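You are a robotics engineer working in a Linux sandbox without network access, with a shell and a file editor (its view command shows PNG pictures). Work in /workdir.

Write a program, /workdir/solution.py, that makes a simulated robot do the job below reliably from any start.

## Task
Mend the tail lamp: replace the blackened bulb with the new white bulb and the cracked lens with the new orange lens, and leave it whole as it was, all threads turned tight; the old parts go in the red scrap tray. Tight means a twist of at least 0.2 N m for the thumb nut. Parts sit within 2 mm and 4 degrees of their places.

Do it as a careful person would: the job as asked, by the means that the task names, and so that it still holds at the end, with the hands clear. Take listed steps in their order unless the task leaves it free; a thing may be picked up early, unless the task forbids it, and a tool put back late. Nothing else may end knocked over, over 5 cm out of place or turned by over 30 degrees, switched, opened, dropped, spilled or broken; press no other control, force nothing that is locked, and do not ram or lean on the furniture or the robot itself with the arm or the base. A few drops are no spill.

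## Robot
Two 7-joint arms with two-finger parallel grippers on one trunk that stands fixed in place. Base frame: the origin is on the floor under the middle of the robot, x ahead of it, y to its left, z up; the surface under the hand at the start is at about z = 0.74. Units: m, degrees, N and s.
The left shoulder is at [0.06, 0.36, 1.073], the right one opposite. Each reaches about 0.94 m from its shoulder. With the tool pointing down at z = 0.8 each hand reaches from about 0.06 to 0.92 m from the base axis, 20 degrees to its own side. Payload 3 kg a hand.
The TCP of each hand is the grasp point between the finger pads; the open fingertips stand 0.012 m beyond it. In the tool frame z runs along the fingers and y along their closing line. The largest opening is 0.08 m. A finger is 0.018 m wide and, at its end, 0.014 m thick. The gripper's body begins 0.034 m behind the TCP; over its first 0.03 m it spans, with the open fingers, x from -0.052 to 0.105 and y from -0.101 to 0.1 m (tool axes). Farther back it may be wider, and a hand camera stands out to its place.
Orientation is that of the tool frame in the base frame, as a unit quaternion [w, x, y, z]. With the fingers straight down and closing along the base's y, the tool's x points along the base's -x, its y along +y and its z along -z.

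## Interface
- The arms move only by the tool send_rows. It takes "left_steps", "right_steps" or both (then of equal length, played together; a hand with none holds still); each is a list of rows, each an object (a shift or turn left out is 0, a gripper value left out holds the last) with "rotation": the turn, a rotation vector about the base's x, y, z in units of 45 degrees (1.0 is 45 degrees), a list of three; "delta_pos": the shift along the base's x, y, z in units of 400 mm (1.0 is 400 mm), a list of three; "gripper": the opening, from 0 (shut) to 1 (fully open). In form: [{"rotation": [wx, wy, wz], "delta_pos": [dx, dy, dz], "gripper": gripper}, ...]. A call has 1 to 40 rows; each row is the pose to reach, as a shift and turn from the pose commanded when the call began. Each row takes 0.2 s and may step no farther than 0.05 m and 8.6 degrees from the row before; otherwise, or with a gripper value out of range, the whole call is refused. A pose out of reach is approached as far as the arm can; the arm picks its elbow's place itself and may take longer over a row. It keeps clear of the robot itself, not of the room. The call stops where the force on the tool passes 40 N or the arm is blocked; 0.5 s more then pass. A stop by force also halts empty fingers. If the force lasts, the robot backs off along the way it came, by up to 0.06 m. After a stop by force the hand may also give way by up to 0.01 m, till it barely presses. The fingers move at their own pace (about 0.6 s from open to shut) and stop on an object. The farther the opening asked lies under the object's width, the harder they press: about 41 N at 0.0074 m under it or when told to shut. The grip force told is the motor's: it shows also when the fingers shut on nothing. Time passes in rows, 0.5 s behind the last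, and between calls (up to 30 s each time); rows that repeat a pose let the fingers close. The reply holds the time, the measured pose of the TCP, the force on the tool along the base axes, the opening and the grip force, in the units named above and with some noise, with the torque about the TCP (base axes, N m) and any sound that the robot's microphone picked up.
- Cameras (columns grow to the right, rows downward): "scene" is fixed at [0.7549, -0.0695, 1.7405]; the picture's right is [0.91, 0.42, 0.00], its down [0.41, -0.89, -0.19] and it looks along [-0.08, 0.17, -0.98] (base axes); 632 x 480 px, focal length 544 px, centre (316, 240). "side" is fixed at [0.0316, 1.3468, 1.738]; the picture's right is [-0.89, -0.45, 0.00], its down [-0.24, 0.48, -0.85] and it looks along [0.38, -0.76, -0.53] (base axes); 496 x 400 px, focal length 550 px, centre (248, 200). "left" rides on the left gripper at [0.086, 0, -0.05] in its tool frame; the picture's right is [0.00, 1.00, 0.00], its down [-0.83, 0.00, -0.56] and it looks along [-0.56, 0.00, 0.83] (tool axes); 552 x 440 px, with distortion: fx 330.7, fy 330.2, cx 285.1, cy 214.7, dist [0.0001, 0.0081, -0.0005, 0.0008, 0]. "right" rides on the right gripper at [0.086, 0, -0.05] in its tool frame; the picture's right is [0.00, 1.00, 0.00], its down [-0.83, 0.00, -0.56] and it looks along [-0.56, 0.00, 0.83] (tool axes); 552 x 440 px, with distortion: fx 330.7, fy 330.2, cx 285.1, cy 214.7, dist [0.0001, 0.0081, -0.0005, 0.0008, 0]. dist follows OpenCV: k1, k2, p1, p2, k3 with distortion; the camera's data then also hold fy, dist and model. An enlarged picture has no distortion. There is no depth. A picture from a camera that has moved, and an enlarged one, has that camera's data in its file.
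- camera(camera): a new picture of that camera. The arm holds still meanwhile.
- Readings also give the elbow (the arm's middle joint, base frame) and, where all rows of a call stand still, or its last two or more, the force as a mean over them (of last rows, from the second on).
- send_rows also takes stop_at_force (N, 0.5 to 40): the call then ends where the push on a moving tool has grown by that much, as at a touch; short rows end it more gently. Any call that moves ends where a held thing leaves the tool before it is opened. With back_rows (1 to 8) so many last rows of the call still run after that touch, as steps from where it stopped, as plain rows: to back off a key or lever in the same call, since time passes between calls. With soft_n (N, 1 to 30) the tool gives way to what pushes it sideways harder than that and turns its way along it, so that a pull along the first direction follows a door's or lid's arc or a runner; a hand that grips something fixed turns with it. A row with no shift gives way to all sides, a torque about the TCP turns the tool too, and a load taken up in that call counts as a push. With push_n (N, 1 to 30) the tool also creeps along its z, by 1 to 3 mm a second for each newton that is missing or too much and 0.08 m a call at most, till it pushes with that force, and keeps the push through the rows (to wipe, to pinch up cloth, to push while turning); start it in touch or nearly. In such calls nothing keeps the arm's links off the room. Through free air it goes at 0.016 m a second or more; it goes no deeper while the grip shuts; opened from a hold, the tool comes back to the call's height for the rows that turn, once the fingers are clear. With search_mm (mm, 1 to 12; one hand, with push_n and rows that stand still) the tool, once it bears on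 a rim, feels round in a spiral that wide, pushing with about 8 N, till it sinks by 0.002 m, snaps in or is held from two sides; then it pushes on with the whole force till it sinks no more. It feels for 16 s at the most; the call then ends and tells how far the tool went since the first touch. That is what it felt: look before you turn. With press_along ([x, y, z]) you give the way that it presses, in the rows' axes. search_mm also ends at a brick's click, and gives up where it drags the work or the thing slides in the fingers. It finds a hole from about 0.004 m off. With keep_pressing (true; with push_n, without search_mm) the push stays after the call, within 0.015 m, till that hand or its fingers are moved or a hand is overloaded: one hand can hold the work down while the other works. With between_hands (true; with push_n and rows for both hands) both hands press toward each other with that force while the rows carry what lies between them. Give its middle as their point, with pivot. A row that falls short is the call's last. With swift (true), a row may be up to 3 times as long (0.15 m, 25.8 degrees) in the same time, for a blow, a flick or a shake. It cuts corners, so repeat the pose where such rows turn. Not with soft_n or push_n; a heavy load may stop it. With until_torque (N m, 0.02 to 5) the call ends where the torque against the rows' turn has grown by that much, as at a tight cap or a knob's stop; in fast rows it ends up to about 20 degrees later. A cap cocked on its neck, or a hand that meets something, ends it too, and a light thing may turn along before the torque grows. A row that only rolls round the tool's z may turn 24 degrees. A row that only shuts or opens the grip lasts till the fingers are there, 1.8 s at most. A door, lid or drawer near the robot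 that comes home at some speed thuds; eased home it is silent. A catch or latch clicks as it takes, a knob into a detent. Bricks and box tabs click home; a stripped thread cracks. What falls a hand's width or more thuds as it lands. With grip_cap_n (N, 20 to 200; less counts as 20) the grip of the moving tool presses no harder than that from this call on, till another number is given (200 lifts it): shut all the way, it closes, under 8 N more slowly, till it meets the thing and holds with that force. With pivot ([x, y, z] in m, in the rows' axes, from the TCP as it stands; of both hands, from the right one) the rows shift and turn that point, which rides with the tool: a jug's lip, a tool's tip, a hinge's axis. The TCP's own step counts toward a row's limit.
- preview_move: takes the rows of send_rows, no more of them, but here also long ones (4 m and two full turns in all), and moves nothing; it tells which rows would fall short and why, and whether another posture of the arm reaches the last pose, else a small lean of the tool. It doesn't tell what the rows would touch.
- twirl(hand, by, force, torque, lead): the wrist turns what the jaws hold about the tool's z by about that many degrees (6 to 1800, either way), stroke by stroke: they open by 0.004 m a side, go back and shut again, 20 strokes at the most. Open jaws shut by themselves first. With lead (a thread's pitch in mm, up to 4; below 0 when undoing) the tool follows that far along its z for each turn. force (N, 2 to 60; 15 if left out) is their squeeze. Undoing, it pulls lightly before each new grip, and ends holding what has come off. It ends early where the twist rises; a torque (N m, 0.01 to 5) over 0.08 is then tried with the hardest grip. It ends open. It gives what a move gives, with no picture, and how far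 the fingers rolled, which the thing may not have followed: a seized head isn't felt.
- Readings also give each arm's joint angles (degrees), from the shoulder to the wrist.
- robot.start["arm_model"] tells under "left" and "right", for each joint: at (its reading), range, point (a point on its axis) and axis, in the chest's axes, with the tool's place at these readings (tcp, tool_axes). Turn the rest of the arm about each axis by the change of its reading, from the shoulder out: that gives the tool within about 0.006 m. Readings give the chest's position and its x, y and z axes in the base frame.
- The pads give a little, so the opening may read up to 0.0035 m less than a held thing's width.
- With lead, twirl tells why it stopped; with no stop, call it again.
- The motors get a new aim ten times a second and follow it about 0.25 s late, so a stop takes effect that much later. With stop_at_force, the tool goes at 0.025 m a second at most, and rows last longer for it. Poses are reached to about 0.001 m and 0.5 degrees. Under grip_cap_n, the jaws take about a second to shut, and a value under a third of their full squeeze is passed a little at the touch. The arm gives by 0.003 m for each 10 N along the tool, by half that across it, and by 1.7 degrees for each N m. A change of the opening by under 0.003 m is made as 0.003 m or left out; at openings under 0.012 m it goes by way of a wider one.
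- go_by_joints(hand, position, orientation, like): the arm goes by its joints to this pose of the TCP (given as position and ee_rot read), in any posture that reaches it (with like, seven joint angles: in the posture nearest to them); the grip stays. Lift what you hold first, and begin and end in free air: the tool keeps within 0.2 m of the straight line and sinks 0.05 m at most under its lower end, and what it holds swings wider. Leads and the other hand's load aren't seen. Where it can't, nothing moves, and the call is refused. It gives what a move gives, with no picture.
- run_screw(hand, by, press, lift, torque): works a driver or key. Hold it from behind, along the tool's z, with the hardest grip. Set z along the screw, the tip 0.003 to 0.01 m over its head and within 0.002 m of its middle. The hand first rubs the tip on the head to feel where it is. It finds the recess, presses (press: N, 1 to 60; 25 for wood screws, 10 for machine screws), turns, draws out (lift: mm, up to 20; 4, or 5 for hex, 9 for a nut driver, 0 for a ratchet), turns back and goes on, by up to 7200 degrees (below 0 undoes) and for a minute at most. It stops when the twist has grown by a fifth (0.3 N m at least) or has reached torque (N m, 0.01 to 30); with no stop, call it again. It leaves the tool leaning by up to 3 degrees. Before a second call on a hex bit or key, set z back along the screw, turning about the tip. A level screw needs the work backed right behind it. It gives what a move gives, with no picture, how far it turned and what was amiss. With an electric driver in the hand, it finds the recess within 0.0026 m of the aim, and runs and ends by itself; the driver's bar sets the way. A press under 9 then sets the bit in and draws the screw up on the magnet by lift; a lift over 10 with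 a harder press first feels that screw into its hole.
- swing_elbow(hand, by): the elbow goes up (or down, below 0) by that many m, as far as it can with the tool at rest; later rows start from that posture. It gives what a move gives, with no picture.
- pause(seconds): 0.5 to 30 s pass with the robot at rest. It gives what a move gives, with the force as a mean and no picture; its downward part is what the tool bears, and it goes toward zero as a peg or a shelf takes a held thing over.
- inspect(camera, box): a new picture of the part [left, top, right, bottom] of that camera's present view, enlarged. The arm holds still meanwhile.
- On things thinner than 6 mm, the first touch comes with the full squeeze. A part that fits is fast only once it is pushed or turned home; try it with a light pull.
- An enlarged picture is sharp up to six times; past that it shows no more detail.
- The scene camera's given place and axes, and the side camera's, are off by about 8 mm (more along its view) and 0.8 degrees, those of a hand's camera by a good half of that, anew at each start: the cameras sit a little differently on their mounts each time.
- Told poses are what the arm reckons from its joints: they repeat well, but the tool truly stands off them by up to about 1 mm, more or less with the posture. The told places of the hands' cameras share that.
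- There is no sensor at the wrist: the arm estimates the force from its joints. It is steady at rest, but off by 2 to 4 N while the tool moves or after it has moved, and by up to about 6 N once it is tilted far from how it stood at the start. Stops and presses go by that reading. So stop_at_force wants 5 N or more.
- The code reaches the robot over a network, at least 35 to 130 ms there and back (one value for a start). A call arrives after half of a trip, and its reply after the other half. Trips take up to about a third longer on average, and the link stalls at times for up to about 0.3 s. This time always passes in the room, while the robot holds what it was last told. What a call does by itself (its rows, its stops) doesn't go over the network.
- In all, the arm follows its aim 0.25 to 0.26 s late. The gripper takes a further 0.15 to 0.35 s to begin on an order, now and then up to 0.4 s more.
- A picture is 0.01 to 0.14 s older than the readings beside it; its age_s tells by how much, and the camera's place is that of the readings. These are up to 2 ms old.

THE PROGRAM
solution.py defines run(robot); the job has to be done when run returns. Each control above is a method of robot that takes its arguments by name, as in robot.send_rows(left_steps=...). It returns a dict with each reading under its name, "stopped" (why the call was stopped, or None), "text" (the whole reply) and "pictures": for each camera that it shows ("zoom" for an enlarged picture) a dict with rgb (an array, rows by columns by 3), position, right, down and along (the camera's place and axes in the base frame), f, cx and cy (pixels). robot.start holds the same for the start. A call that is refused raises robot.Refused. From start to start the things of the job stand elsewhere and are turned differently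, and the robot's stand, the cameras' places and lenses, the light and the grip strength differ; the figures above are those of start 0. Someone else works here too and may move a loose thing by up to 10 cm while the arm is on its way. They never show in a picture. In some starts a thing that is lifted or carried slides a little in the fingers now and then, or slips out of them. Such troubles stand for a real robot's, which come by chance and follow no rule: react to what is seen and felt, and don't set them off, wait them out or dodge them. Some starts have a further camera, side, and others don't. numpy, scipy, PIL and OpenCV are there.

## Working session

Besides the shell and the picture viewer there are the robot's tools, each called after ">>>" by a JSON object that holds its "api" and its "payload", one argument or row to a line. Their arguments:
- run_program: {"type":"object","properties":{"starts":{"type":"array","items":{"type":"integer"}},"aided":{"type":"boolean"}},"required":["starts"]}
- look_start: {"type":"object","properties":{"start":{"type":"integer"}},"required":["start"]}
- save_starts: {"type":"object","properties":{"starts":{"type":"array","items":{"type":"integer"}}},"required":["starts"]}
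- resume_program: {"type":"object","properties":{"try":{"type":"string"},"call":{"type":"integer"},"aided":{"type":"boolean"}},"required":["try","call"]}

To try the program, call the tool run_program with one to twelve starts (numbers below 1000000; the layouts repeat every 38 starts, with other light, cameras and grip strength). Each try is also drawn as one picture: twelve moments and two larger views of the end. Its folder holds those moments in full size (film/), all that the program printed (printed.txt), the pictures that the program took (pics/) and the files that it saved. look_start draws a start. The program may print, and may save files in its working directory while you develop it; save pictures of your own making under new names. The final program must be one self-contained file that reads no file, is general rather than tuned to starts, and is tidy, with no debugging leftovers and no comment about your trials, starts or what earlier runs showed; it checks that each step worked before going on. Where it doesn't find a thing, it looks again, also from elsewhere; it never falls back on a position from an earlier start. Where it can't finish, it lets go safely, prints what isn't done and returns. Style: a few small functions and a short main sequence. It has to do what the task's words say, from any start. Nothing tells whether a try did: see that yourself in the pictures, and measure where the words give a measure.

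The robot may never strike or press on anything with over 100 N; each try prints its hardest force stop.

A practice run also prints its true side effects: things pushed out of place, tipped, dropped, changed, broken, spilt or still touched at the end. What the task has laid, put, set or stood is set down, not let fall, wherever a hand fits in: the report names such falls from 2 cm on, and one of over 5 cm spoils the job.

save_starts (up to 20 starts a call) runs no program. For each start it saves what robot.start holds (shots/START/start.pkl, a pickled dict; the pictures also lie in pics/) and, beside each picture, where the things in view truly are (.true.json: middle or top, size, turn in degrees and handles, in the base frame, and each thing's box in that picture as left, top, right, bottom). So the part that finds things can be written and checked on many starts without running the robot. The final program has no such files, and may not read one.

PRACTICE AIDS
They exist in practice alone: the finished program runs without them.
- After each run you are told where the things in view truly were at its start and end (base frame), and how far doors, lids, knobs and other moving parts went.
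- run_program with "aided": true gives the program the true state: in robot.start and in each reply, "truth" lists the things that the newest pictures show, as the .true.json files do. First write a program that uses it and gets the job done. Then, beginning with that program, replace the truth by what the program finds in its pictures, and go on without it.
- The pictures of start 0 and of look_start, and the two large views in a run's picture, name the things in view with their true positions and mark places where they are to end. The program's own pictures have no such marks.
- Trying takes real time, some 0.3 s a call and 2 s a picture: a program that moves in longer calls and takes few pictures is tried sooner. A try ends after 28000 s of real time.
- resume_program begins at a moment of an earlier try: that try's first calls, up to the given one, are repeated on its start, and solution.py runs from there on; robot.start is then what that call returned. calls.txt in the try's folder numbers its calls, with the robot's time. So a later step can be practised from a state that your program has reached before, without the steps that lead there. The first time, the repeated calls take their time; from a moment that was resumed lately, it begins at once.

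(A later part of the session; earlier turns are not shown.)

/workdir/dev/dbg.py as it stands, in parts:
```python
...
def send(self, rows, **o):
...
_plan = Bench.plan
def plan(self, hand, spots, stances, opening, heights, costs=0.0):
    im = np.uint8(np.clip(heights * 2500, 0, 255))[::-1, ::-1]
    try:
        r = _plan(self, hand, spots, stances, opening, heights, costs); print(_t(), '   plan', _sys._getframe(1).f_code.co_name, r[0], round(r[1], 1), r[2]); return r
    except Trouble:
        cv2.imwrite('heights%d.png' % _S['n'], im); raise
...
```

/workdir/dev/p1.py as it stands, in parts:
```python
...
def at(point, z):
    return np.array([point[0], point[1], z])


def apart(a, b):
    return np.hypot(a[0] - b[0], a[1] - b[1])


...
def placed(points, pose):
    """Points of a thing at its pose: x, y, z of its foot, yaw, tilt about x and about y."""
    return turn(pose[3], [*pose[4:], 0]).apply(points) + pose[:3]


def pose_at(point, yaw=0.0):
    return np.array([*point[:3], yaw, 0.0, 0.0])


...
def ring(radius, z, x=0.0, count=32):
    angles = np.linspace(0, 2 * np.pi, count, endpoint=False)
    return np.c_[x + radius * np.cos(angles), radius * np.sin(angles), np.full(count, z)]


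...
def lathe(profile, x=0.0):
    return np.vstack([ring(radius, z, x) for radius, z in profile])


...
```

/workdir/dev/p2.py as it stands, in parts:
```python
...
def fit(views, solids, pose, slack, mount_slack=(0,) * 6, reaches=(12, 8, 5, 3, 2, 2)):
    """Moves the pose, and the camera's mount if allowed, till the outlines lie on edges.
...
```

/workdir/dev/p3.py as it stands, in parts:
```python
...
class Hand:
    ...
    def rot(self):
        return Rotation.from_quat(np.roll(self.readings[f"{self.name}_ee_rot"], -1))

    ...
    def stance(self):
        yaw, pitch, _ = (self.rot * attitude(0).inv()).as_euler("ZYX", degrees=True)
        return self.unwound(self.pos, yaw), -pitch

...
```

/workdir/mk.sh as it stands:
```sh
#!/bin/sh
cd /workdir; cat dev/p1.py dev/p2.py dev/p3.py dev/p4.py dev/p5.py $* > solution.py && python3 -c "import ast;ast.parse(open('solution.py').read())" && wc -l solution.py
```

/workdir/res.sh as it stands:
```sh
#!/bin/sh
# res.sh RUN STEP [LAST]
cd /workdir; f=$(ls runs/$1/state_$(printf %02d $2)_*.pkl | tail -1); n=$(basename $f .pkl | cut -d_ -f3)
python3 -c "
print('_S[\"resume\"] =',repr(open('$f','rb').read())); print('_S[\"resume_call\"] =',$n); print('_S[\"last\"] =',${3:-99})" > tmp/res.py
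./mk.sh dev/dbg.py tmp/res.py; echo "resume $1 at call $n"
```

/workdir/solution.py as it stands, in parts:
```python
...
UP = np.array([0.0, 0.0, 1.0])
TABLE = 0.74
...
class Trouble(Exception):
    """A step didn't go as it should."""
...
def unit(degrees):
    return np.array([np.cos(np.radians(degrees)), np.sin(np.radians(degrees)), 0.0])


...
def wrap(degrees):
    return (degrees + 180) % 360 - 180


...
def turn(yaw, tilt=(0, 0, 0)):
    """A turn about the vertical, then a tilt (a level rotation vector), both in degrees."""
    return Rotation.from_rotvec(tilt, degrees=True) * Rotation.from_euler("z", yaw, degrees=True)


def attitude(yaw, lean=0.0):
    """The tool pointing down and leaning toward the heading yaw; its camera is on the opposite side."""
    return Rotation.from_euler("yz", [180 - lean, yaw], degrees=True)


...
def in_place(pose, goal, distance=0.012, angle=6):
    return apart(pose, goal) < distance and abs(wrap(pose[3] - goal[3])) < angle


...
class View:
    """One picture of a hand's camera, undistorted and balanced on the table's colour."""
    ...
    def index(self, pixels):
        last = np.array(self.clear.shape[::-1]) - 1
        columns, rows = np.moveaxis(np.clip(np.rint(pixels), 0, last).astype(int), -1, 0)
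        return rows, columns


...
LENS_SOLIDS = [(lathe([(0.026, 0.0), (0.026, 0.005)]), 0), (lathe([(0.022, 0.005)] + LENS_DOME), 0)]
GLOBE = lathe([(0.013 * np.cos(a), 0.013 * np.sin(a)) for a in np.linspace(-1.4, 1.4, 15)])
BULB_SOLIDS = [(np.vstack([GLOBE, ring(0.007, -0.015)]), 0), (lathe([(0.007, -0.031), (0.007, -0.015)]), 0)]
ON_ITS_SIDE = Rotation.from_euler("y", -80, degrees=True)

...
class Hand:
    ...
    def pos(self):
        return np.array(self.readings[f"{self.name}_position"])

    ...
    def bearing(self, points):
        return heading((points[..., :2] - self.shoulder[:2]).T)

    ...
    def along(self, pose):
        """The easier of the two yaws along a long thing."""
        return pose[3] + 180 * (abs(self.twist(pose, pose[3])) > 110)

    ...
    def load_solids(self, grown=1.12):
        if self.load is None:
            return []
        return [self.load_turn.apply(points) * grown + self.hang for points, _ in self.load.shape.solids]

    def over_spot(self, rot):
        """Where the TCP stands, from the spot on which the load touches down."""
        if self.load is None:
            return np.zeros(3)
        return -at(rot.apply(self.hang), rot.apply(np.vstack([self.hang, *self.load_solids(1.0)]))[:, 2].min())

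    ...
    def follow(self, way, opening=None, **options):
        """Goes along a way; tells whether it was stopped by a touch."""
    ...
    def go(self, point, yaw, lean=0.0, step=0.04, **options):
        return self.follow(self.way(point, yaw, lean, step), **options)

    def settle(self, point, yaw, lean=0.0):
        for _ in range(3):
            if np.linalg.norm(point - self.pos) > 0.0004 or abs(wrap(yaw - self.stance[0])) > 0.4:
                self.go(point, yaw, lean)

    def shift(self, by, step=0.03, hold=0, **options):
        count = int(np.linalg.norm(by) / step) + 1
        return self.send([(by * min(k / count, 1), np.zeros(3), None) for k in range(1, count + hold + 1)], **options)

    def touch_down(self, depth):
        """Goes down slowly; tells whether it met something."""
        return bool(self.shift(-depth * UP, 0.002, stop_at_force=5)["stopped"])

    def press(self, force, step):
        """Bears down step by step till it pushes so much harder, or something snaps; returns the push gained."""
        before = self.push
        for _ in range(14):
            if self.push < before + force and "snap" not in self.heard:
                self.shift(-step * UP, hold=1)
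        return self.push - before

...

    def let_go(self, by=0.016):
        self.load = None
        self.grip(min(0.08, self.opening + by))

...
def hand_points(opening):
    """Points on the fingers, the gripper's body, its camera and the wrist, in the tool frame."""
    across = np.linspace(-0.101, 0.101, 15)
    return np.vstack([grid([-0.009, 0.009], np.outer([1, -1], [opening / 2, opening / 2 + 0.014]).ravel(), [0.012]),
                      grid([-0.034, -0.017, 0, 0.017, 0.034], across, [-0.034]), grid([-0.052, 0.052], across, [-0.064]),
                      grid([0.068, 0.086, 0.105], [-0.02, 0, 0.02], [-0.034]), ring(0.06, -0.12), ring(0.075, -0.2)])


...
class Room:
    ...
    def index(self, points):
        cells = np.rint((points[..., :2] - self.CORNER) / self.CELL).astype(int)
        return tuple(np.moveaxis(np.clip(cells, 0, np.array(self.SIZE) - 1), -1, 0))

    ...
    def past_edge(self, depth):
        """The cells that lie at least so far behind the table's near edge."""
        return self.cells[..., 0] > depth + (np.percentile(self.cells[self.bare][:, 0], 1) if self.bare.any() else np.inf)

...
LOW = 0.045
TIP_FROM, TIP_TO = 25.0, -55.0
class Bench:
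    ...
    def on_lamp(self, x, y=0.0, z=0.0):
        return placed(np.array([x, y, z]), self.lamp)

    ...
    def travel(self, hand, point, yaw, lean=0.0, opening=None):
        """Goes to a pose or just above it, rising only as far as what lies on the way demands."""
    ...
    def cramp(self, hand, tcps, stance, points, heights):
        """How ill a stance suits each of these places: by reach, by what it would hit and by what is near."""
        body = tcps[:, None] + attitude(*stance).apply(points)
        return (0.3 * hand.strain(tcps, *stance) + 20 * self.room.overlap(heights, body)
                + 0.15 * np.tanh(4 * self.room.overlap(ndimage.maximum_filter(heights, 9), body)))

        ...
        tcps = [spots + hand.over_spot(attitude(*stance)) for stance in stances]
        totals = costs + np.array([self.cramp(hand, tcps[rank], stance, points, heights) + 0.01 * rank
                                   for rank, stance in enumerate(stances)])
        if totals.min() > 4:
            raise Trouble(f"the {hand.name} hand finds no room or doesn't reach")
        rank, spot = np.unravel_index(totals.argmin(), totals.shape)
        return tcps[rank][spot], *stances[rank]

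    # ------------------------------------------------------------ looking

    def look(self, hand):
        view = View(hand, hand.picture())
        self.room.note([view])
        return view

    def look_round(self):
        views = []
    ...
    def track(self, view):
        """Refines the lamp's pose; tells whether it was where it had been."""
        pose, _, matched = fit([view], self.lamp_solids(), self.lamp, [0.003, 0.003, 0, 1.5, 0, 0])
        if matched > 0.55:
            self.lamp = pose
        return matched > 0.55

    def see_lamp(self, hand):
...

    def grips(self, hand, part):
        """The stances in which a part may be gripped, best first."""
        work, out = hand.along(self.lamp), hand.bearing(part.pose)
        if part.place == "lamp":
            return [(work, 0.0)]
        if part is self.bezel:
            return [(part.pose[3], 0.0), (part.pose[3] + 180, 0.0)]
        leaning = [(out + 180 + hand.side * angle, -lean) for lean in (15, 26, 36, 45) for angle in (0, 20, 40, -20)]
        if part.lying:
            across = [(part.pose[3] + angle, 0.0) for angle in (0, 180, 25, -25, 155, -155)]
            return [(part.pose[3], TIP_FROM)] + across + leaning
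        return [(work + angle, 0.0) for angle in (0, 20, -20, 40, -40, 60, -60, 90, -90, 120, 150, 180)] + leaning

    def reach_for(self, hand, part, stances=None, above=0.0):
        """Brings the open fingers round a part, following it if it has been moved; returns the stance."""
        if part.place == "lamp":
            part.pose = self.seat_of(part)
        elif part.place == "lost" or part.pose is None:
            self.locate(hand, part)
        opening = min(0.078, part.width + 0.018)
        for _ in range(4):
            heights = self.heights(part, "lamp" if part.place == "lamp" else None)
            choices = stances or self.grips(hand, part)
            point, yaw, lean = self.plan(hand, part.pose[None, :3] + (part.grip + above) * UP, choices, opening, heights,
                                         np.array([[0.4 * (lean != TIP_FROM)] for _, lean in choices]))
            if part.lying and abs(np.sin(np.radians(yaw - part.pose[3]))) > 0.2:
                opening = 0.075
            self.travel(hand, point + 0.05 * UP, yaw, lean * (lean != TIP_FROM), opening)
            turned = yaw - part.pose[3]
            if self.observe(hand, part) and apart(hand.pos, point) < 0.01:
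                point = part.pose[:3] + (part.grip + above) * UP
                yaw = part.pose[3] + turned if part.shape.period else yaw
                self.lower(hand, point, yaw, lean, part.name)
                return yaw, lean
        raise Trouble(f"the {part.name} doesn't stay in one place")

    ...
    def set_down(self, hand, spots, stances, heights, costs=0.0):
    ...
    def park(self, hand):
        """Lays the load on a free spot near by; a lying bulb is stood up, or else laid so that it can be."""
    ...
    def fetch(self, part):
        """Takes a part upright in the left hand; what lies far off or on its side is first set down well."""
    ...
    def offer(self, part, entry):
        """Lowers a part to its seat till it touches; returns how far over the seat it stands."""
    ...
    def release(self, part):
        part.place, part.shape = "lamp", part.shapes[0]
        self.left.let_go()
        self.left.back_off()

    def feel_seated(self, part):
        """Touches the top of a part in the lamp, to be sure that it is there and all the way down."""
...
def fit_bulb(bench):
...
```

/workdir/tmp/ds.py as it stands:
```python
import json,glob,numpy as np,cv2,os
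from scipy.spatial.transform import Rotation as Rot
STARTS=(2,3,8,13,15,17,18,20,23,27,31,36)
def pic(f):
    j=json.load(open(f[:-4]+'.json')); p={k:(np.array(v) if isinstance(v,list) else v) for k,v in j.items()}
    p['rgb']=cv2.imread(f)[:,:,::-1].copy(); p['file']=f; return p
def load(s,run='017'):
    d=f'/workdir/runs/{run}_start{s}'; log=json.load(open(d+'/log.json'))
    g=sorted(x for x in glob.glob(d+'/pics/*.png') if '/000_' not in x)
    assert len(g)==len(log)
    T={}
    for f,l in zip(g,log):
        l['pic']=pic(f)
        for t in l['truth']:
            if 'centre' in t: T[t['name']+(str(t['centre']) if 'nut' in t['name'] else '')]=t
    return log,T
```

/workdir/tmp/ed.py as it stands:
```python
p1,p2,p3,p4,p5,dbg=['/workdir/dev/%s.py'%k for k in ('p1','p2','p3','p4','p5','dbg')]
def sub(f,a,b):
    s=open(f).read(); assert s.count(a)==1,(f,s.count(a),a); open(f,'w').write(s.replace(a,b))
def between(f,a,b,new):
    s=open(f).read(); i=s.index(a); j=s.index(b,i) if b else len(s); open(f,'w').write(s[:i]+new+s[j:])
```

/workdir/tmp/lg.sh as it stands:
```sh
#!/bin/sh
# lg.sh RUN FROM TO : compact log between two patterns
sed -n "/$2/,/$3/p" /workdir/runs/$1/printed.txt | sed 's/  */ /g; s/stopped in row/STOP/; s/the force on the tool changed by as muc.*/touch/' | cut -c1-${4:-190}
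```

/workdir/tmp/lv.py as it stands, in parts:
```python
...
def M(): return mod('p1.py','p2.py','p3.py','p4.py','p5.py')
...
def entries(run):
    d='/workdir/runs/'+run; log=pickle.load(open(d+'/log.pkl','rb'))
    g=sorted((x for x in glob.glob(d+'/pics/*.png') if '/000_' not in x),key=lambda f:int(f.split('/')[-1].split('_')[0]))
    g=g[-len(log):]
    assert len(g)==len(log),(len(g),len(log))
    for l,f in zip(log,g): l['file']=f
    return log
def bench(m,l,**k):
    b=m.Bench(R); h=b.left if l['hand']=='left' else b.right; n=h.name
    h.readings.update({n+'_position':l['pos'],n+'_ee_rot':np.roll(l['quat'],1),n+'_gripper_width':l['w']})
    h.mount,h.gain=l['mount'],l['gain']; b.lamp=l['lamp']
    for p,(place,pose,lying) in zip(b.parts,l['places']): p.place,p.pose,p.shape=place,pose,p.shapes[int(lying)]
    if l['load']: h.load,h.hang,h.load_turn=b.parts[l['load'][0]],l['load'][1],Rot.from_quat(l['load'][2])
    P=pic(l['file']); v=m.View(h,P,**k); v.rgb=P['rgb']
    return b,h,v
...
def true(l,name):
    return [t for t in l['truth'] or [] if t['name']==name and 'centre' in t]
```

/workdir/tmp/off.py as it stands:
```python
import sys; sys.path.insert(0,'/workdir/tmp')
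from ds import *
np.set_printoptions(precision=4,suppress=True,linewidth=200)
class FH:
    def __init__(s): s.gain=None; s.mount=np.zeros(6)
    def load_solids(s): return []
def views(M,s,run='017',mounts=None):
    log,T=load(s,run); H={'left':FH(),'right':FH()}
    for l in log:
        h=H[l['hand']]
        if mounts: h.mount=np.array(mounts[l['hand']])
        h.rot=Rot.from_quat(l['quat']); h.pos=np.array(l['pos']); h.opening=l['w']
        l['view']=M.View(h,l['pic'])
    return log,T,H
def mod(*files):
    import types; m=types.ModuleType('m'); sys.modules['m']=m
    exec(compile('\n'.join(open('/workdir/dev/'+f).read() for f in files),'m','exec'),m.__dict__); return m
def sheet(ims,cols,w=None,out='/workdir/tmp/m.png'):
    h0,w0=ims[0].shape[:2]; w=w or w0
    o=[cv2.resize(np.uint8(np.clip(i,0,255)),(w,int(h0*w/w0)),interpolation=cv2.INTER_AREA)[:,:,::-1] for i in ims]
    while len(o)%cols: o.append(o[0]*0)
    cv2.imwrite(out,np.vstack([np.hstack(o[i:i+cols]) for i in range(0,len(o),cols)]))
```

View /workdir/tmp/m.png

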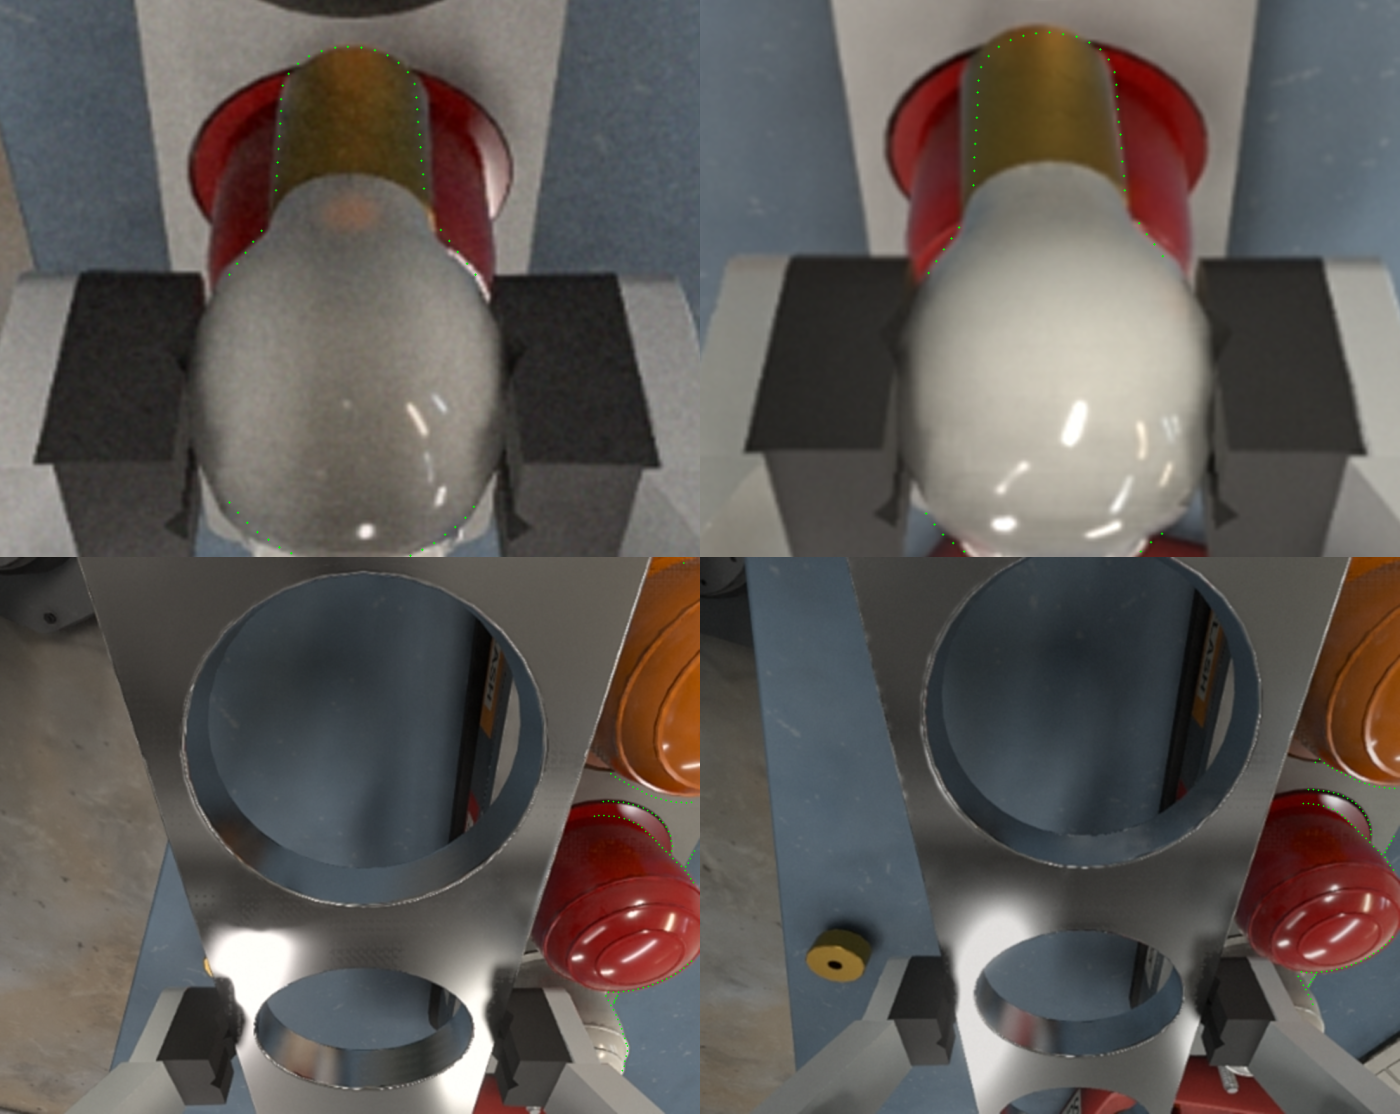

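```bash
cd /workdir && cat > tmp/t8.py <<'E'
from lv import *
import itertools
m=M(); data=[]
for s in (2,15,17,18,27,8,36):
    for l in entries('024_start%d'%s):
        if l['hand']!='left' or l['pos'][2]>0.87 or not l['mount'].any(): continue
        ts=true(l,'white bulb')
        if not ts or ts[0]['tilt']>2: continue
        b,h,v=bench(m,l,see_load=True); p=b.new_bulb
        if h.load is p: data.append(('hand',v,np.r_[h.pos+h.rot.apply(h.hang),0,0,0],ts[0],[.002,.002,.004,0,2,2]))
        elif h.load is None and abs(h.stance[1])<3 and p.place=='table' and p.pose is not None and m.apart(p.pose,h.pos)<0.02 and m.apart(ts[0]['centre'],h.pos)<0.02 and not p.lying:
            data.append(('table',v,m.pose_at(m.at(ts[0]['centre'],0.771)),ts[0],[.004,.004,0,0,0,0]))
for R,c,rb,zb,zn in [(0.013,0,0.007,-0.031,-0.015),(0.013,0,0.0075,-0.031,-0.013),(0.013,0.001,0.0075,-0.031,-0.013),(0.013,0.001,0.0075,-0.030,-0.013),(0.013,0.001,0.0075,-0.029,-0.013),(0.013,0.001,0.0075,-0.028,-0.013),(0.0127,0.001,0.0075,-0.029,-0.013),(0.0133,0.001,0.0075,-0.029,-0.013),(0.013,0.001,0.0075,-0.029,-0.012),(0.013,0.001,0.0075,-0.029,-0.014),(0.013,0.0005,0.0075,-0.029,-0.013),(0.013,0.001,0.0073,-0.029,-0.013),(0.013,0.001,0.0077,-0.029,-0.013)]:
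    G=m.lathe([(R*np.cos(a),c+R*np.sin(a)) for a in np.linspace(-1.4,1.4,15)])
    S=[(np.vstack([G,m.ring(rb,zn)]),0),(m.lathe([(rb,zb),(rb,zn)]),0)]
    o={'hand':[],'table':[]}
    for k,v,pose,t,sl in data:
        f,_,ma=m.fit([v],S,pose,sl,reaches=(24,16,12,8,5,3,2,2) if k=='hand' else (12,8,5,3,2,2))
        e=v.tool.inv().apply(m.placed(np.array([0,0,-0.009]),f)-t['centre'])*1000
        o[k].append([*e,v.tool.inv().apply([*f[4:],0])[1],ma])
    print(R,c,rb,zb,zn,*('%s %s'%(k,np.mean(x,0).round(2)) for k,x in o.items()))
E
cd tmp && python3 t8.py | sed 's/  */ /g'
```

```text
0.013 0 0.007 -0.031 -0.015 hand [-1.07 -0.46 -0.91 0.3 0.68] table [-1.58 -0.06 -0. 0. 0.96]
0.013 0 0.0075 -0.031 -0.013 hand [-1.45 -0.3 -0.81 -0.28 0.84] table [-1.72 -0.06 -0. 0. 0.92]
0.013 0.001 0.0075 -0.031 -0.013 hand [-2.14 -0.29 0.32 -1.06 0.78] table [-0.87 -0.16 -0. 0. 0.73]
0.013 0.001 0.0075 -0.03 -0.013 hand [-1.75 -0.3 0.26 -0.36 0.83] table [-0.89 -0.16 -0. 0. 0.85]
0.013 0.001 0.0075 -0.029 -0.013 hand [-1.05 -0.35 0.07 0.44 0.84] table [-0.7 -0.17 -0. 0. 0.84]
0.013 0.001 0.0075 -0.028 -0.013 hand [-0.25 -0.32 -0.2 0.88 0.81] table [-0.61 -0.15 -0. 0. 0.84]
0.0127 0.001 0.0075 -0.029 -0.013 hand [-0.57 -0.31 -0.46 0.36 0.85] table [-0.96 -0.03 -0. 0. 0.93]
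0.0133 0.001 0.0075 -0.029 -0.013 hand [-1.37 -0.32 0.56 0.15 0.81] table [-0.46 -0.53 -0. 0. 0.63]
0.013 0.001 0.0075 -0.029 -0.012 hand [-1. -0.31 0.05 0.38 0.86] table [-0.71 -0.15 -0. 0. 0.85]
0.013 0.001 0.0075 -0.029 -0.014 hand [-0.92 -0.27 -0.07 0.4 0.77] table [-0.7 -0.16 -0. 0. 0.84]
0.013 0.0005 0.0075 -0.029 -0.013 hand [-0.65 -0.34 -0.56 0.69 0.84] table [-1.11 -0.11 -0. 0. 0.89]
0.013 0.001 0.0073 -0.029 -0.013 hand [-0.74 -0.34 -0.04 0.53 0.77] table [-0.65 -0.15 -0. 0. 0.87]
0.013 0.001 0.0077 -0.029 -0.013 hand [-1.51 -0.3 0.28 0.26 0.83] table [-0.78 -0.15 -0. 0. 0.81]
```

```bash
cd /workdir && cat > tmp/e.py <<'E'
exec(open('/workdir/tmp/ed.py').read())
between(p3,"GLOBE = lathe(","ON_ITS_SIDE",'''GLOBE = lathe([(0.0128 * np.cos(a), 0.001 + 0.0128 * np.sin(a)) for a in np.linspace(-1.4, 1.4, 15)])
BULB_SOLIDS = [(np.vstack([GLOBE, ring(0.0075, -0.0125)]), 0),
               (lathe([(0.002, -0.031), (0.0075, -0.029), (0.0075, -0.0125)]), 0)]
''')
# wriggle
sub(p3,'''    def press(self, force, step):''','''    def wriggle(self, depth, radius, swing):
        """Bears lightly on what it touches and feels round in a spiral, swinging to and fro by so many degrees."""
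        rows = [(radius * k / 32 * unit(45 * k) - depth * UP, swing * np.sin(0.55 * k) * UP, None) for k in range(33)]
        self.send(rows + rows[:1] * 2)

    def press(self, force, step):''')
sub(p3,'''    def let_go(self, by=0.016):''','''    def check_hold(self, picture):
        """Measures how the load hangs in the fingers; returns how far it is turned from the tool's yaw."""
        part, thought = self.load, pose_at(self.pos + self.rot.apply(self.hang), self.stance[0])
        pose, _, matched = fit([View(self, picture, see_load=True)], part.shape.solids, thought,
                               [0.002, 0.002, 0.004, bool(part.shape.period), 2, 2], reaches=(24, 16, 12, 8, 5, 3, 2, 2))
        if matched > 0.45:
            self.hang = self.rot.inv().apply(placed(-part.shape.rest * UP, pose) + part.shape.rest * UP - self.pos)
        if matched <= 0.45 or thought[2] - pose[2] > 0.003 or np.hypot(*pose[4:]) > 4:
            raise Trouble(f"the {part.name} has slid in the fingers")
        return pose[3] - thought[3]

    def let_go(self, by=0.016):''')
between(p4,"    def plan(self","    # ------------------------------------------------------------ looking",'''    def plan(self, hand, spots, stances, opening, heights):
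        """Of these spots and stances, with their costs, the pair that is in reach and leaves the hand most room."""
        points = np.vstack([hand_points(opening), *(solid[::3] for solid in hand.load_solids(1.0))])
        choices = [(spots + hand.over_spot(attitude(*stance)), stance, cost) for stance, cost in stances.items()]
        totals = np.array([cost + self.cramp(hand, tcps, stance, points, heights) for tcps, stance, cost in choices])
        if not (totals < 4).any():
            raise Trouble(f"the {hand.name} hand finds no room or doesn't reach")
        choice, spot = np.unravel_index(totals.argmin(), totals.shape)
        return choices[choice][0][spot], *choices[choice][1]

''')
between(p4,"    def grips(self","    def reach_for",'''    def grips(self, hand, part):
        """The stances in which a part may be gripped, with their costs; a lying bulb isn't gripped askew."""
        work, outward = hand.along(self.lamp), hand.bearing(part.pose) + 180
        if part.place == "lamp":
            return {(work, 0.0): 0.0}
        if part is self.bezel:
            return {(part.pose[3], 0.0): 0.0, (part.pose[3] + 180, 0.0): 0.0}
        ahead, stances = part.pose[3] if part.lying else work, {}
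        for angle in range(-180, 180, 10):
            cost = (0.002 * abs(angle % 180 - 180 * (angle % 180 > 90)) + 2 * (30 < angle % 90 + 0 < 80) * 0 if part.lying else 0.0006 * abs(angle))
            stances[ahead + angle, 0.0] = cost
        return stances

''')
E
python3 - <<'E'
s=open('/workdir/tmp/e.py').read()
i=s.index("        ahead, stances = part.pose[3] if part.lying"); j=s.index("        return stances")
s=s[:i]+'''        ahead = part.pose[3] if part.lying else work
        stances = {(ahead, TIP_FROM): -0.4} if part.lying else {}
        for angle in range(-180, 180, 10):
            askew, aside = abs(wrap(2 * angle)) / 2, wrap(ahead + angle - outward) * hand.side
            cost = 0.002 * askew + 2 * (30 < askew < 80) if part.lying else 0.0006 * abs(angle)
            for lean in (0, 15, 26, 36, 45, 54) if -25 < aside < 65 else (0,):
                stances[ahead + angle, -lean] = cost + 0.1 * (lean > 0) + 0.004 * lean
'''+s[j:]
s+='''
sub(p4,"""            choices = stances or self.grips(hand, part)
            point, yaw, lean = self.plan(hand, part.pose[None, :3] + (part.grip + above) * UP, choices, opening, heights,
                                         np.array([[0.4 * (lean != TIP_FROM)] for _, lean in choices]))
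""","""            point, yaw, lean = self.plan(hand, part.pose[None, :3] + (part.grip + above) * UP,
                                         stances or self.grips(hand, part), opening, heights)
""")
sub(p4,"""        if hand.go(point + 0.002 * UP, yaw, lean, step=0.01, stop_at_force=8) or apart(hand.pos, point) > 0.004:
            raise Trouble(f"the hand met something on its way to the {name}")
""","""        if hand.go(point + 0.002 * UP, yaw, lean, step=0.01, stop_at_force=8):
            raise Trouble(f"the hand met something on its way to the {name}")
        if np.linalg.norm(hand.pos - point) > 0.006:
            raise Trouble(f"the hand doesn't reach the {name}")
""")
sub(p4,"def set_down(self, hand, spots, stances, heights, costs=0.0):","def set_down(self, hand, spots, stances, heights):")
sub(p4,"min(0.08, hand.opening + 0.016), heights, costs)","min(0.08, hand.opening + 0.016), heights)")
between(p4,"    def park(self","    def fetch(self",\'\'\'    def park(self, hand):
        """Lays the load on a free spot near by; a lying bulb is stood up, or else laid so that it can be."""
        part, (held_yaw, lean) = hand.load, hand.load_stance
        heights = np.maximum(self.heights(), LOW * self.reserved)
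        spots, costs = self.free_spots(hand, heights, 0.11 if len(part.shapes) > 1 else 0.0)
        yaws = (held_yaw if lean else hand.along(self.lamp)) + np.array([0, 25, -25, 50, -50, 80])
        stances, tipping = ranked(yaws, lean, costs), part.lying and lean == TIP_FROM
        if tipping:
            stances = ranked(range(-15, -200, -30), TIP_TO, costs)
        elif part.lying:
            stances = {(held_yaw + angle, lean): costs + 0.0006 * abs(angle) + self.cramp(
                hand, spots + 0.015 * UP, (part.pose[3] + angle, TIP_FROM), hand_points(0.06), heights)
                for angle in range(-180, 180, 30)}
        elif part is self.bezel:
            heights = np.maximum(heights, 0.02 * ~self.room.past_edge(0.01))
        self.set_down(hand, spots, stances, heights)
        if tipping:
            part.shape, part.pose[2] = part.shapes[0], TABLE + part.shapes[0].rest

    def free_spots(self, hand, heights, elbow_room):
        """Bare spots in easy reach, and their costs: near the hand and with so much room round them is best."""
        room = self.room
        reach = np.linalg.norm((room.cells - hand.shoulder)[..., :2], axis=2)
        costs = (0.5 * np.linalg.norm((room.cells - hand.pos)[..., :2], axis=2) + np.maximum(reach - 0.64, 0)
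                 + 3 * np.maximum(elbow_room - room.CELL * ndimage.distance_transform_edt(heights == 0), 0))
        inside = (ndimage.minimum_filter(room.bare, 11) & (reach > 0.36) & (reach < 0.73))[::3, ::3]
        return room.cells[::3, ::3][inside], costs[::3, ::3][inside]

\'\'\')
sub(p4,"""class Bench:""","""def ranked(yaws, lean, costs):
    \\\"\\\"\\\"Stances with their costs, the first yaw being the best.\\\"\\\"\\\"
    return {(yaw, lean): costs + 0.01 * rank for rank, yaw in enumerate(yaws)}


class Bench:""")
sub(p5,"[(yaw, 0.0)], 0.08, heights, costs)","{(yaw, 0.0): costs}, 0.08, heights)")
sub(p5,"""    out, lean = hand.bearing(tray.pose), hand.load_stance[1]
    stances = [(tray.pose[3] + angle, lean) for angle in (0, 180, 90, -90)] + [(out, 10), (out, 18)]
    bench.set_down(hand, placed(offsets, tray.pose), stances, bench.heights(), abs(abs(offsets[:, 0]) - 0.035))
""","""    costs = abs(abs(offsets[:, 0]) - 0.035)
    stances = {(hand.bearing(tray.pose), lean): costs + 0.03 + 0.001 * lean for lean in (10, 18)}
    stances.update(ranked(tray.pose[3] + np.array([0, 180, 90, -90]), hand.load_stance[1], costs))
    bench.set_down(hand, placed(offsets, tray.pose), stances, bench.heights())
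""")
sub(p5,"[(bench.lamp[3], 22.0)]","{(bench.lamp[3], 22.0): 0.0}")
between(p4,"    def offer(self","    def release(self",\'\'\'    def offer(self, part, entry):
        """Lowers a part toward its seat till it touches; returns where the TCP stands once it is seated."""
        hand = self.left
        self.see_lamp(hand)
        self.fetch(part)
        yaw = hand.along(self.lamp)
        aside = 0.08 * (part is self.bezel) * unit(yaw - 90)
        self.travel(hand, self.on_lamp(*part.seat) + aside - attitude(yaw).apply(hand.hang) + 0.03 * UP, yaw)
        picture, lamp = hand.picture(), self.lamp
        skew = hand.check_hold(picture)
        if not self.track(View(hand, picture)):
            raise Trouble("the lamp has been moved")
        if aside.any() and in_place(self.lamp, lamp, 0.004, 2):
            self.lamp = lamp
        yaw = hand.along(self.lamp) - skew
        point = self.on_lamp(*part.seat) - attitude(yaw).apply(hand.hang)
        self.travel(hand, point + 0.03 * UP, yaw)
        hand.settle(at(point, hand.pos[2]), yaw)
        if not hand.go(point + (entry + 0.005) * UP, yaw, step=0.01, stop_at_force=6):
            hand.settle(point + (entry + 0.005) * UP, yaw)
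            hand.touch_down(entry + 0.009)
        return point

    def feel_in(self, part, entry):
        """Offers a round part, and feels for its way in if it bears on a rim; returns how far over its seat it is."""
        hand, point = self.left, self.offer(part, entry)
        if hand.pos[2] - point[2] > entry - 0.0035:
            hand.send([(np.zeros(3), np.zeros(3), None)] * 3, push_n=8, search_mm=4)
        return hand.pos[2] - point[2]

\'\'\')
between(p5,"def fit_bulb","def tighten",\'\'\'def fit_bulb(bench):
    hand, bulb = bench.left, bench.new_bulb
    point, yaw, hand.heard = bench.offer(bulb, 0.016), hand.along(bench.lamp), ""
    for angle in (180, 0, 90, -90):
        if hand.pos[2] > point[2] + 0.005:
            hand.go(at(hand.pos, point[2] + 0.02), yaw)
            hand.settle(point + 0.002 * unit(yaw + angle) + 0.02 * UP, yaw)
            hand.touch_down(0.024)
    if hand.pos[2] > point[2] + 0.005:
        raise Trouble("the new bulb doesn't find its socket")
    hand.shift(hand.press(28, 0.0015) * 0.0004 * UP)
    if "snap" not in hand.heard:
        raise Trouble("the new bulb doesn't snap home")
    bench.release(bulb)


def fit_lens(bench):
    if bench.feel_in(bench.new_lens, 0.006) > 0.0025:
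        raise Trouble("the new lens doesn't go into its seat")
    bench.release(bench.new_lens)
    bench.feel_seated(bench.new_lens)


def fit_bezel(bench):
    hand, point = bench.left, bench.offer(bench.bezel, 0.024)
    for radius in (0.002, 0.003, 0.003):
        if hand.pos[2] > point[2] + 0.0025:
            hand.wriggle(0.0025, radius, 1.2)
            hand.touch_down(hand.pos[2] - point[2] + 0.004)
    if hand.pos[2] > point[2] + 0.0025:
        raise Trouble("the bezel doesn't go down over the studs")
    bench.release(bench.bezel)


\'\'\')
sub(p5,"bench.offer(nut, 0.014)","bench.feel_in(nut, 0.014)")
sub(dbg,"def plan(self, hand, spots, stances, opening, heights, costs=0.0):","def plan(self, hand, spots, stances, opening, heights):")
sub(dbg,"opening, heights, costs);","opening, heights);")
sub(dbg,"    if fr.f_code.co_name == 'best_fit': return out\\n","    if fr.f_code.co_name in ('best_fit', '<listcomp>', '<genexpr>'): return out\\n")
'''
open('/workdir/tmp/e.py','w').write(s)
E
python3 tmp/e.py && ./mk.sh dev/dbg.py
cat > dev/x2.py <<'E'
def fit_bezel(bench):
    hand = bench.left
    point = bench.offer(bench.bezel, 0.024); yaw = hand.along(bench.lamp)
    print('FIRST', hand.pos[2] - point[2])
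    rng = np.random.default_rng(1)
    for trial in range(12):
        hand.go(at(hand.pos, point[2] + 0.032), hand.stance[0], step=0.005, stop_at_force=10)
        r = bench.left.robot.camera(camera='left'); t = [t for t in r['truth'] if t['name'] == 'tail lamp body'][0]; z = [t for t in r['truth'] if t['name'] == 'chrome bezel'][0]
        off = [0.0015, 0.002, 0.0028][trial % 3] * unit(rng.uniform(0, 360)); dy = rng.uniform(-1, 1)
        p = at(hand.pos + np.array(t['centre']) - z['centre'], point[2]) + off; yaw = hand.stance[0] + wrap(2 * (t['yaw'] - z['yaw'])) / 2 + dy
        hand.settle(p + 0.031 * UP, yaw); hand.touch_down(0.035); hs = [hand.pos[2] - point[2]]
        for radius in (0.002, 0.003, 0.003):
            if hand.pos[2] > point[2] + 0.0025:
                hand.wriggle(0.0025, radius, 1.2)
                hand.touch_down(hand.pos[2] - point[2] + 0.004); hs.append(hand.pos[2] - point[2])
        print('TRIAL', trial, 'lamp', t['centre'][:2], t['yaw'], 'bezel tilt', z['tilt'], 'off', (turn(-yaw).apply(off) * 1000).round(1)[:2], round(dy, 1), 'over', (np.array(hs) * 1000).round(1), np.round(hand.stance, 1))
    bench.release(bench.bezel)
E
./res.sh 024_start15 10 10; cat dev/x2.py >> solution.py
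```

```text
1392 solution.py
1395 solution.py
resume 024_start15 at call 377
```

>>> {"api": "resume_program", "payload": {
  "try": "024_start15",
  "call": 377,
  "aided": true
}}

```text
start 15: the program ran to its end; ended at 1083 s after 141 calls; force stops 0; side effects: none; picture: runs/025_start15/film.png
truly, at the start (base frame, m): tail lamp body middle [0.713, 0.055, 0.766], turned -26.0 degrees; orange lens middle [0.735, 0.2, 0.76], turned 34.0 degrees; red lens middle [0.713, 0.055, 0.782], turned -26.0 degrees; white lens middle [0.769, 0.027, 0.782], turned -26.0 degrees; chrome bezel middle [0.713, 0.055, 0.773], turned -26.0 degrees; white bulb middle [0.926, 0.31, 0.751], turned 107.0 degrees; thumb nut middle [0.618, 0.101, 0.786], turned -26.0 degrees; thumb nut middle [0.809, 0.008, 0.786], turned -26.0 degrees; cracked lens middle [0.657, 0.082, 0.782], turned -26.0 degrees; red scrap tray inside top [0.77, -0.155, 0.744], turned -90.0 degrees; red scrap tray middle [0.77, -0.155, 0.755], turned -90.0 degrees
truly, at the end (base frame, m): tail lamp body middle [0.657, 0.086, 0.766], turned -67.0 degrees; orange lens middle [0.632, 0.143, 0.782], turned 77.0 degrees; red lens middle [0.656, 0.086, 0.782], turned -100.0 degrees; white lens middle [0.68, 0.029, 0.782], turned -78.0 degrees; chrome bezel middle [0.656, 0.087, 0.773], turned -67.0 degrees; white bulb middle [0.632, 0.143, 0.768], turned 93.0 degrees; thumb nut middle [0.586, 0.28, 0.747], turned -89.0 degrees; thumb nut middle [0.572, -0.025, 0.747], turned -10.0 degrees; blackened bulb middle [0.761, -0.112, 0.766], turned -85.0 degrees; cracked lens middle [0.77, -0.171, 0.764], turned 0.0 degrees; red scrap tray inside top [0.77, -0.155, 0.744], turned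 -90.0 degrees
.0882 0.7841] [-66.   -0.1] F [-2.1, 2.1, -1.8] Tz 0.11 w 0.0566 j3 3  
1037.0 #499 l shift<touch_down<fit_bezel [0.6568 0.088  0.7818] [-66.1   0.2] F [-2.8, 2.7, 1.0] Tz 0.02 w 0.0566 j3 3 stopped in row 3 (left hand): the force on the tool changed by as much 
TRIAL 9 lamp [0.657, 0.087] -65.0 bezel tilt 1 off [-1.1  1. ] -0.5 over [23.9 17.6  4.6 -0.8] [-66.1   0.2]
1038.9 #500 l go<fit_bezel<attempt [0.6567 0.0883 0.8146] [-66.1  -0.4] F [-1.5, 2.0, -1.5] Tz 0.07 w 0.0566 j3 4  
1042.3 #504 l shift<touch_down<fit_bezel [0.6567 0.0864 0.8058] [-66.6   0.2] F [-0.6, 0.9, -1.5] Tz 0.02 w 0.0566 j3 4 stopped in row 7 (left hand): the force on the tool changed by as much 
1049.9 #505 l wriggle<fit_bezel<attempt [0.6569 0.0856 0.8048] [-67.2   0.3] F [-1.5, 1.0, 4.0] Tz 0.0 w 0.0566 j3 4  
1051.0 #506 l shift<touch_down<fit_bezel [0.6567 0.0858 0.8047] [-66.9   0.4] F [-0.9, 2.0, -1.0] Tz 0.05 w 0.0566 j3 4 stopped in row 3 (left hand): the force on the tool changed by as much 
1058.5 #507 l wriggle<fit_bezel<attempt [0.6572 0.0861 0.8022] [-67.  -0.] F [-1.6, 1.9, -1.4] Tz 0.1 w 0.0566 j3 4  
1061.7 #508 l shift<touch_down<fit_bezel [0.6571 0.086  0.7812] [-67.  -0.] F [-2.3, 0.5, -1.8] Tz 0.18 w 0.0566 j3 4 stopped in row 12 (left hand): the force on the tool changed by as muc 
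TRIAL 10 lamp [0.657, 0.088] -66.0 bezel tilt 1 off [ 1.8 -0.8] -0.4 over [23.2 22.1 -1.4] [-67.  -0.]
1063.6 #509 l go<fit_bezel<attempt [0.6568 0.0864 0.8147] [-66.5   0.4] F [-0.5, 0.7, -1.7] Tz 0.17 w 0.0566 j3 5  
1066.2 #512 l shift<touch_down<fit_bezel [0.6557 0.0864 0.8061] [-66.5  -0.2] F [-1.9, 1.7, 0.8] Tz 0.06 w 0.0566 j3 4 stopped in row 7 (left hand): the force on the tool changed by as much 
1073.8 #513 l wriggle<fit_bezel<attempt [0.6551 0.0865 0.8031] [-66.9  -0.4] F [-1.4, 1.0, -1.9] Tz 0.09 w 0.0566 j3 5  
1077.1 #514 l shift<touch_down<fit_bezel [0.6553 0.0869 0.782 ] [-66.9   0.4] F [-1.2, 1.5, -1.3] Tz -0.08 w 0.0566 j3 5 stopped in row 13 (left hand): the force on the tool changed by as muc 
TRIAL 11 lamp [0.658, 0.086] -67.0 bezel tilt 0 off [-1.3 -2.5] 1.0 over [23.5 -0.6] [-66.9   0.4]
1078.3 #515 l grip<let_go<release [0.6553 0.0867 0.782 ] [-66.9  -0.2] F [-1.1, 0.3, -0.1] Tz -0.12 w 0.0728 j3 5  
1079.2 #516 l shift<back_off<release [0.6547 0.087  0.8267] [-66.9  -0.2] F [-1.4, 1.5, -0.9] Tz 0.0 w 0.0728 j3 5  
===== 1079.2 #516 screw_on ['thumb nut']
===== 1079.2 #516 <lambda> []
===== 1083.1 #518 <lambda> []
Not done: screw_on, screw_on, put_lamp_back
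```

```bash
cd /workdir; grep -E "FIRST|TRIAL|^fit_bezel|held|check_hold" runs/025_start15/printed.txt | sed 's/  */ /g'; tmp/lg.sh 025_start15 "TRIAL 8" "TRIAL 9"
```

```text
 761.9 held bezel true offset [-0.2 0.8 9.4] hang [-0.6 0. 14.3] yaw -64.0 -65 tilt 0
 761.9 #389 fit check_hold bezel [0.5874 0.0493 0.8108] [-64.7 0.4 -0.3] m 0.92 moved [ 0.9 1. -0.3] ('ERR', [0.4, 0.3], 0.816, -64.0, 0) 
FIRST 0.02455044558878372
TRIAL 0 lamp [0.657, 0.083] -64.0 bezel tilt 0 off [-0.6 -1.4] 0.9 over [24.8 19.5 14.5 12.4] [-63. 0.1]
TRIAL 1 lamp [0.656, 0.084] -64.0 bezel tilt 6 off [-0.8 1.8] 0.9 over [26.6 17.3 8.2 0.3] [-62.5 -0.1]
TRIAL 2 lamp [0.657, 0.087] -63.0 bezel tilt 0 off [-2.8 0.2] -0.2 over [24.7 24.1 23.8 24. ] [-62.7 0.2]
TRIAL 3 lamp [0.657, 0.087] -63.0 bezel tilt 0 off [1.5 0. ] -0.2 over [24.1 23.5 -0.5] [-62.7 -0.1]
TRIAL 4 lamp [0.658, 0.086] -63.0 bezel tilt 0 off [-0.3 -2. ] -0.9 over [23.9 13.9 6.8 -0. ] [-63.6 -0.6]
TRIAL 5 lamp [0.657, 0.085] -64.0 bezel tilt 1 off [ 2.5 -1.2] 0.1 over [25.1 23.5 23.4 23.2] [-63.5 0.3]
TRIAL 6 lamp [0.657, 0.085] -64.0 bezel tilt 1 off [-1.5 -0.1] 0.6 over [23.2 -0.5] [-64.3 0.5]
TRIAL 7 lamp [0.656, 0.085] -64.0 bezel tilt 1 off [-2. 0.2] -0.1 over [23.8 -1.1] [-64.4 0.1]
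TRIAL 8 lamp [0.656, 0.086] -64.0 bezel tilt 0 off [-1.1 2.6] -0.2 over [23.5 -0.4] [-64.5 -0.1]
TRIAL 9 lamp [0.657, 0.087] -65.0 bezel tilt 1 off [-1.1 1. ] -0.5 over [23.9 17.6 4.6 -0.8] [-66.1 0.2]
TRIAL 10 lamp [0.657, 0.088] -66.0 bezel tilt 1 off [ 1.8 -0.8] -0.4 over [23.2 22.1 -1.4] [-67. -0.]
TRIAL 11 lamp [0.658, 0.086] -67.0 bezel tilt 0 off [-1.3 -2.5] 1.0 over [23.5 -0.6] [-66.9 0.4]
TRIAL 8 lamp [0.656, 0.086] -64.0 bezel tilt 0 off [-1.1 2.6] -0.2 over [23.5 -0.4] [-64.5 -0.1]
1005.3 #488 l go<fit_bezel<attempt [0.6566 0.0873 0.8144] [-64.5 0.1] F [-1.1, 1.3, -3.9] Tz 0.08 w 0.0566 j3 3 
1009.3 #493 l shift<touch_down<fit_bezel [0.6564 0.0882 0.8065] [-65.9 -0.3] F [-1.9, 1.9, -0.5] Tz 0.04 w 0.0566 j3 3 STOP 6 (left hand): touch
1016.8 #494 l wriggle<fit_bezel<attempt [0.6565 0.0882 0.8038] [-66. -0.2] F [-2.2, 1.6, -2.0] Tz 0.05 w 0.0566 j3 3 
1018.3 #495 l shift<touch_down<fit_bezel [0.6564 0.088 0.8002] [-65.9 -0.2] F [-1.2, 1.3, -1.9] Tz 0.08 w 0.0566 j3 3 STOP 4 (left hand): touch
1025.8 #496 l wriggle<fit_bezel<attempt [0.6568 0.0883 0.798 ] [-66. -0.2] F [-0.5, 0.7, -2.6] Tz 0.02 w 0.0566 j3 3 
1028.0 #497 l shift<touch_down<fit_bezel [0.6569 0.0881 0.7872] [-66. 0.3] F [-2.2, 1.5, -2.0] Tz 0.14 w 0.0566 j3 3 STOP 8 (left hand): touch
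1035.6 #498 l wriggle<fit_bezel<attempt [0.6568 0.0882 0.7841] [-66. -0.1] F [-2.1, 2.1, -1.8] Tz 0.11 w 0.0566 j3 3 
1037.0 #499 l shift<touch_down<fit_bezel [0.6568 0.088 0.7818] [-66.1 0.2] F [-2.8, 2.7, 1.0] Tz 0.02 w 0.0566 j3 3 STOP 3 (left hand): touch
TRIAL 9 lamp [0.657, 0.087] -65.0 bezel tilt 1 off [-1.1 1. ] -0.5 over [23.9 17.6 4.6 -0.8] [-66.1 0.2]
```

```bash
cd /workdir && cat > tmp/e.py <<'E'
exec(open('/workdir/tmp/ed.py').read())
between(p3,"    def wriggle(self","    def press(self",'''    def wriggle(self, yaw):
        """Bears lightly on what it touches and sweeps over it from side to side, creeping back and forth."""
        sweeps = [0.0035 * np.sin(phase) * unit(yaw) + 0.004 * np.sin(10 * phase) * unit(yaw + 90)
                  for phase in np.linspace(0, 2 * np.pi, 87)]
        self.follow(np.array([[*(self.pos - 0.003 * UP + sweep), yaw, 0.0] for sweep in sweeps]))

''')
sub(p5,'''    for radius in (0.002, 0.003, 0.003):
        if hand.pos[2] > point[2] + 0.0025:
            hand.wriggle(0.0025, radius, 1.2)
''','''    for _ in range(3):
        if hand.pos[2] > point[2] + 0.0025:
            hand.wriggle(hand.along(bench.lamp))
''')
sub('/workdir/dev/x2.py','hand.wriggle(0.0025, radius, 1.2)','hand.wriggle(yaw)')
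E
python3 tmp/e.py; ./res.sh 024_start15 10 10; cat dev/x2.py >> solution.py
```

```text
1396 solution.py
resume 024_start15 at call 377
```

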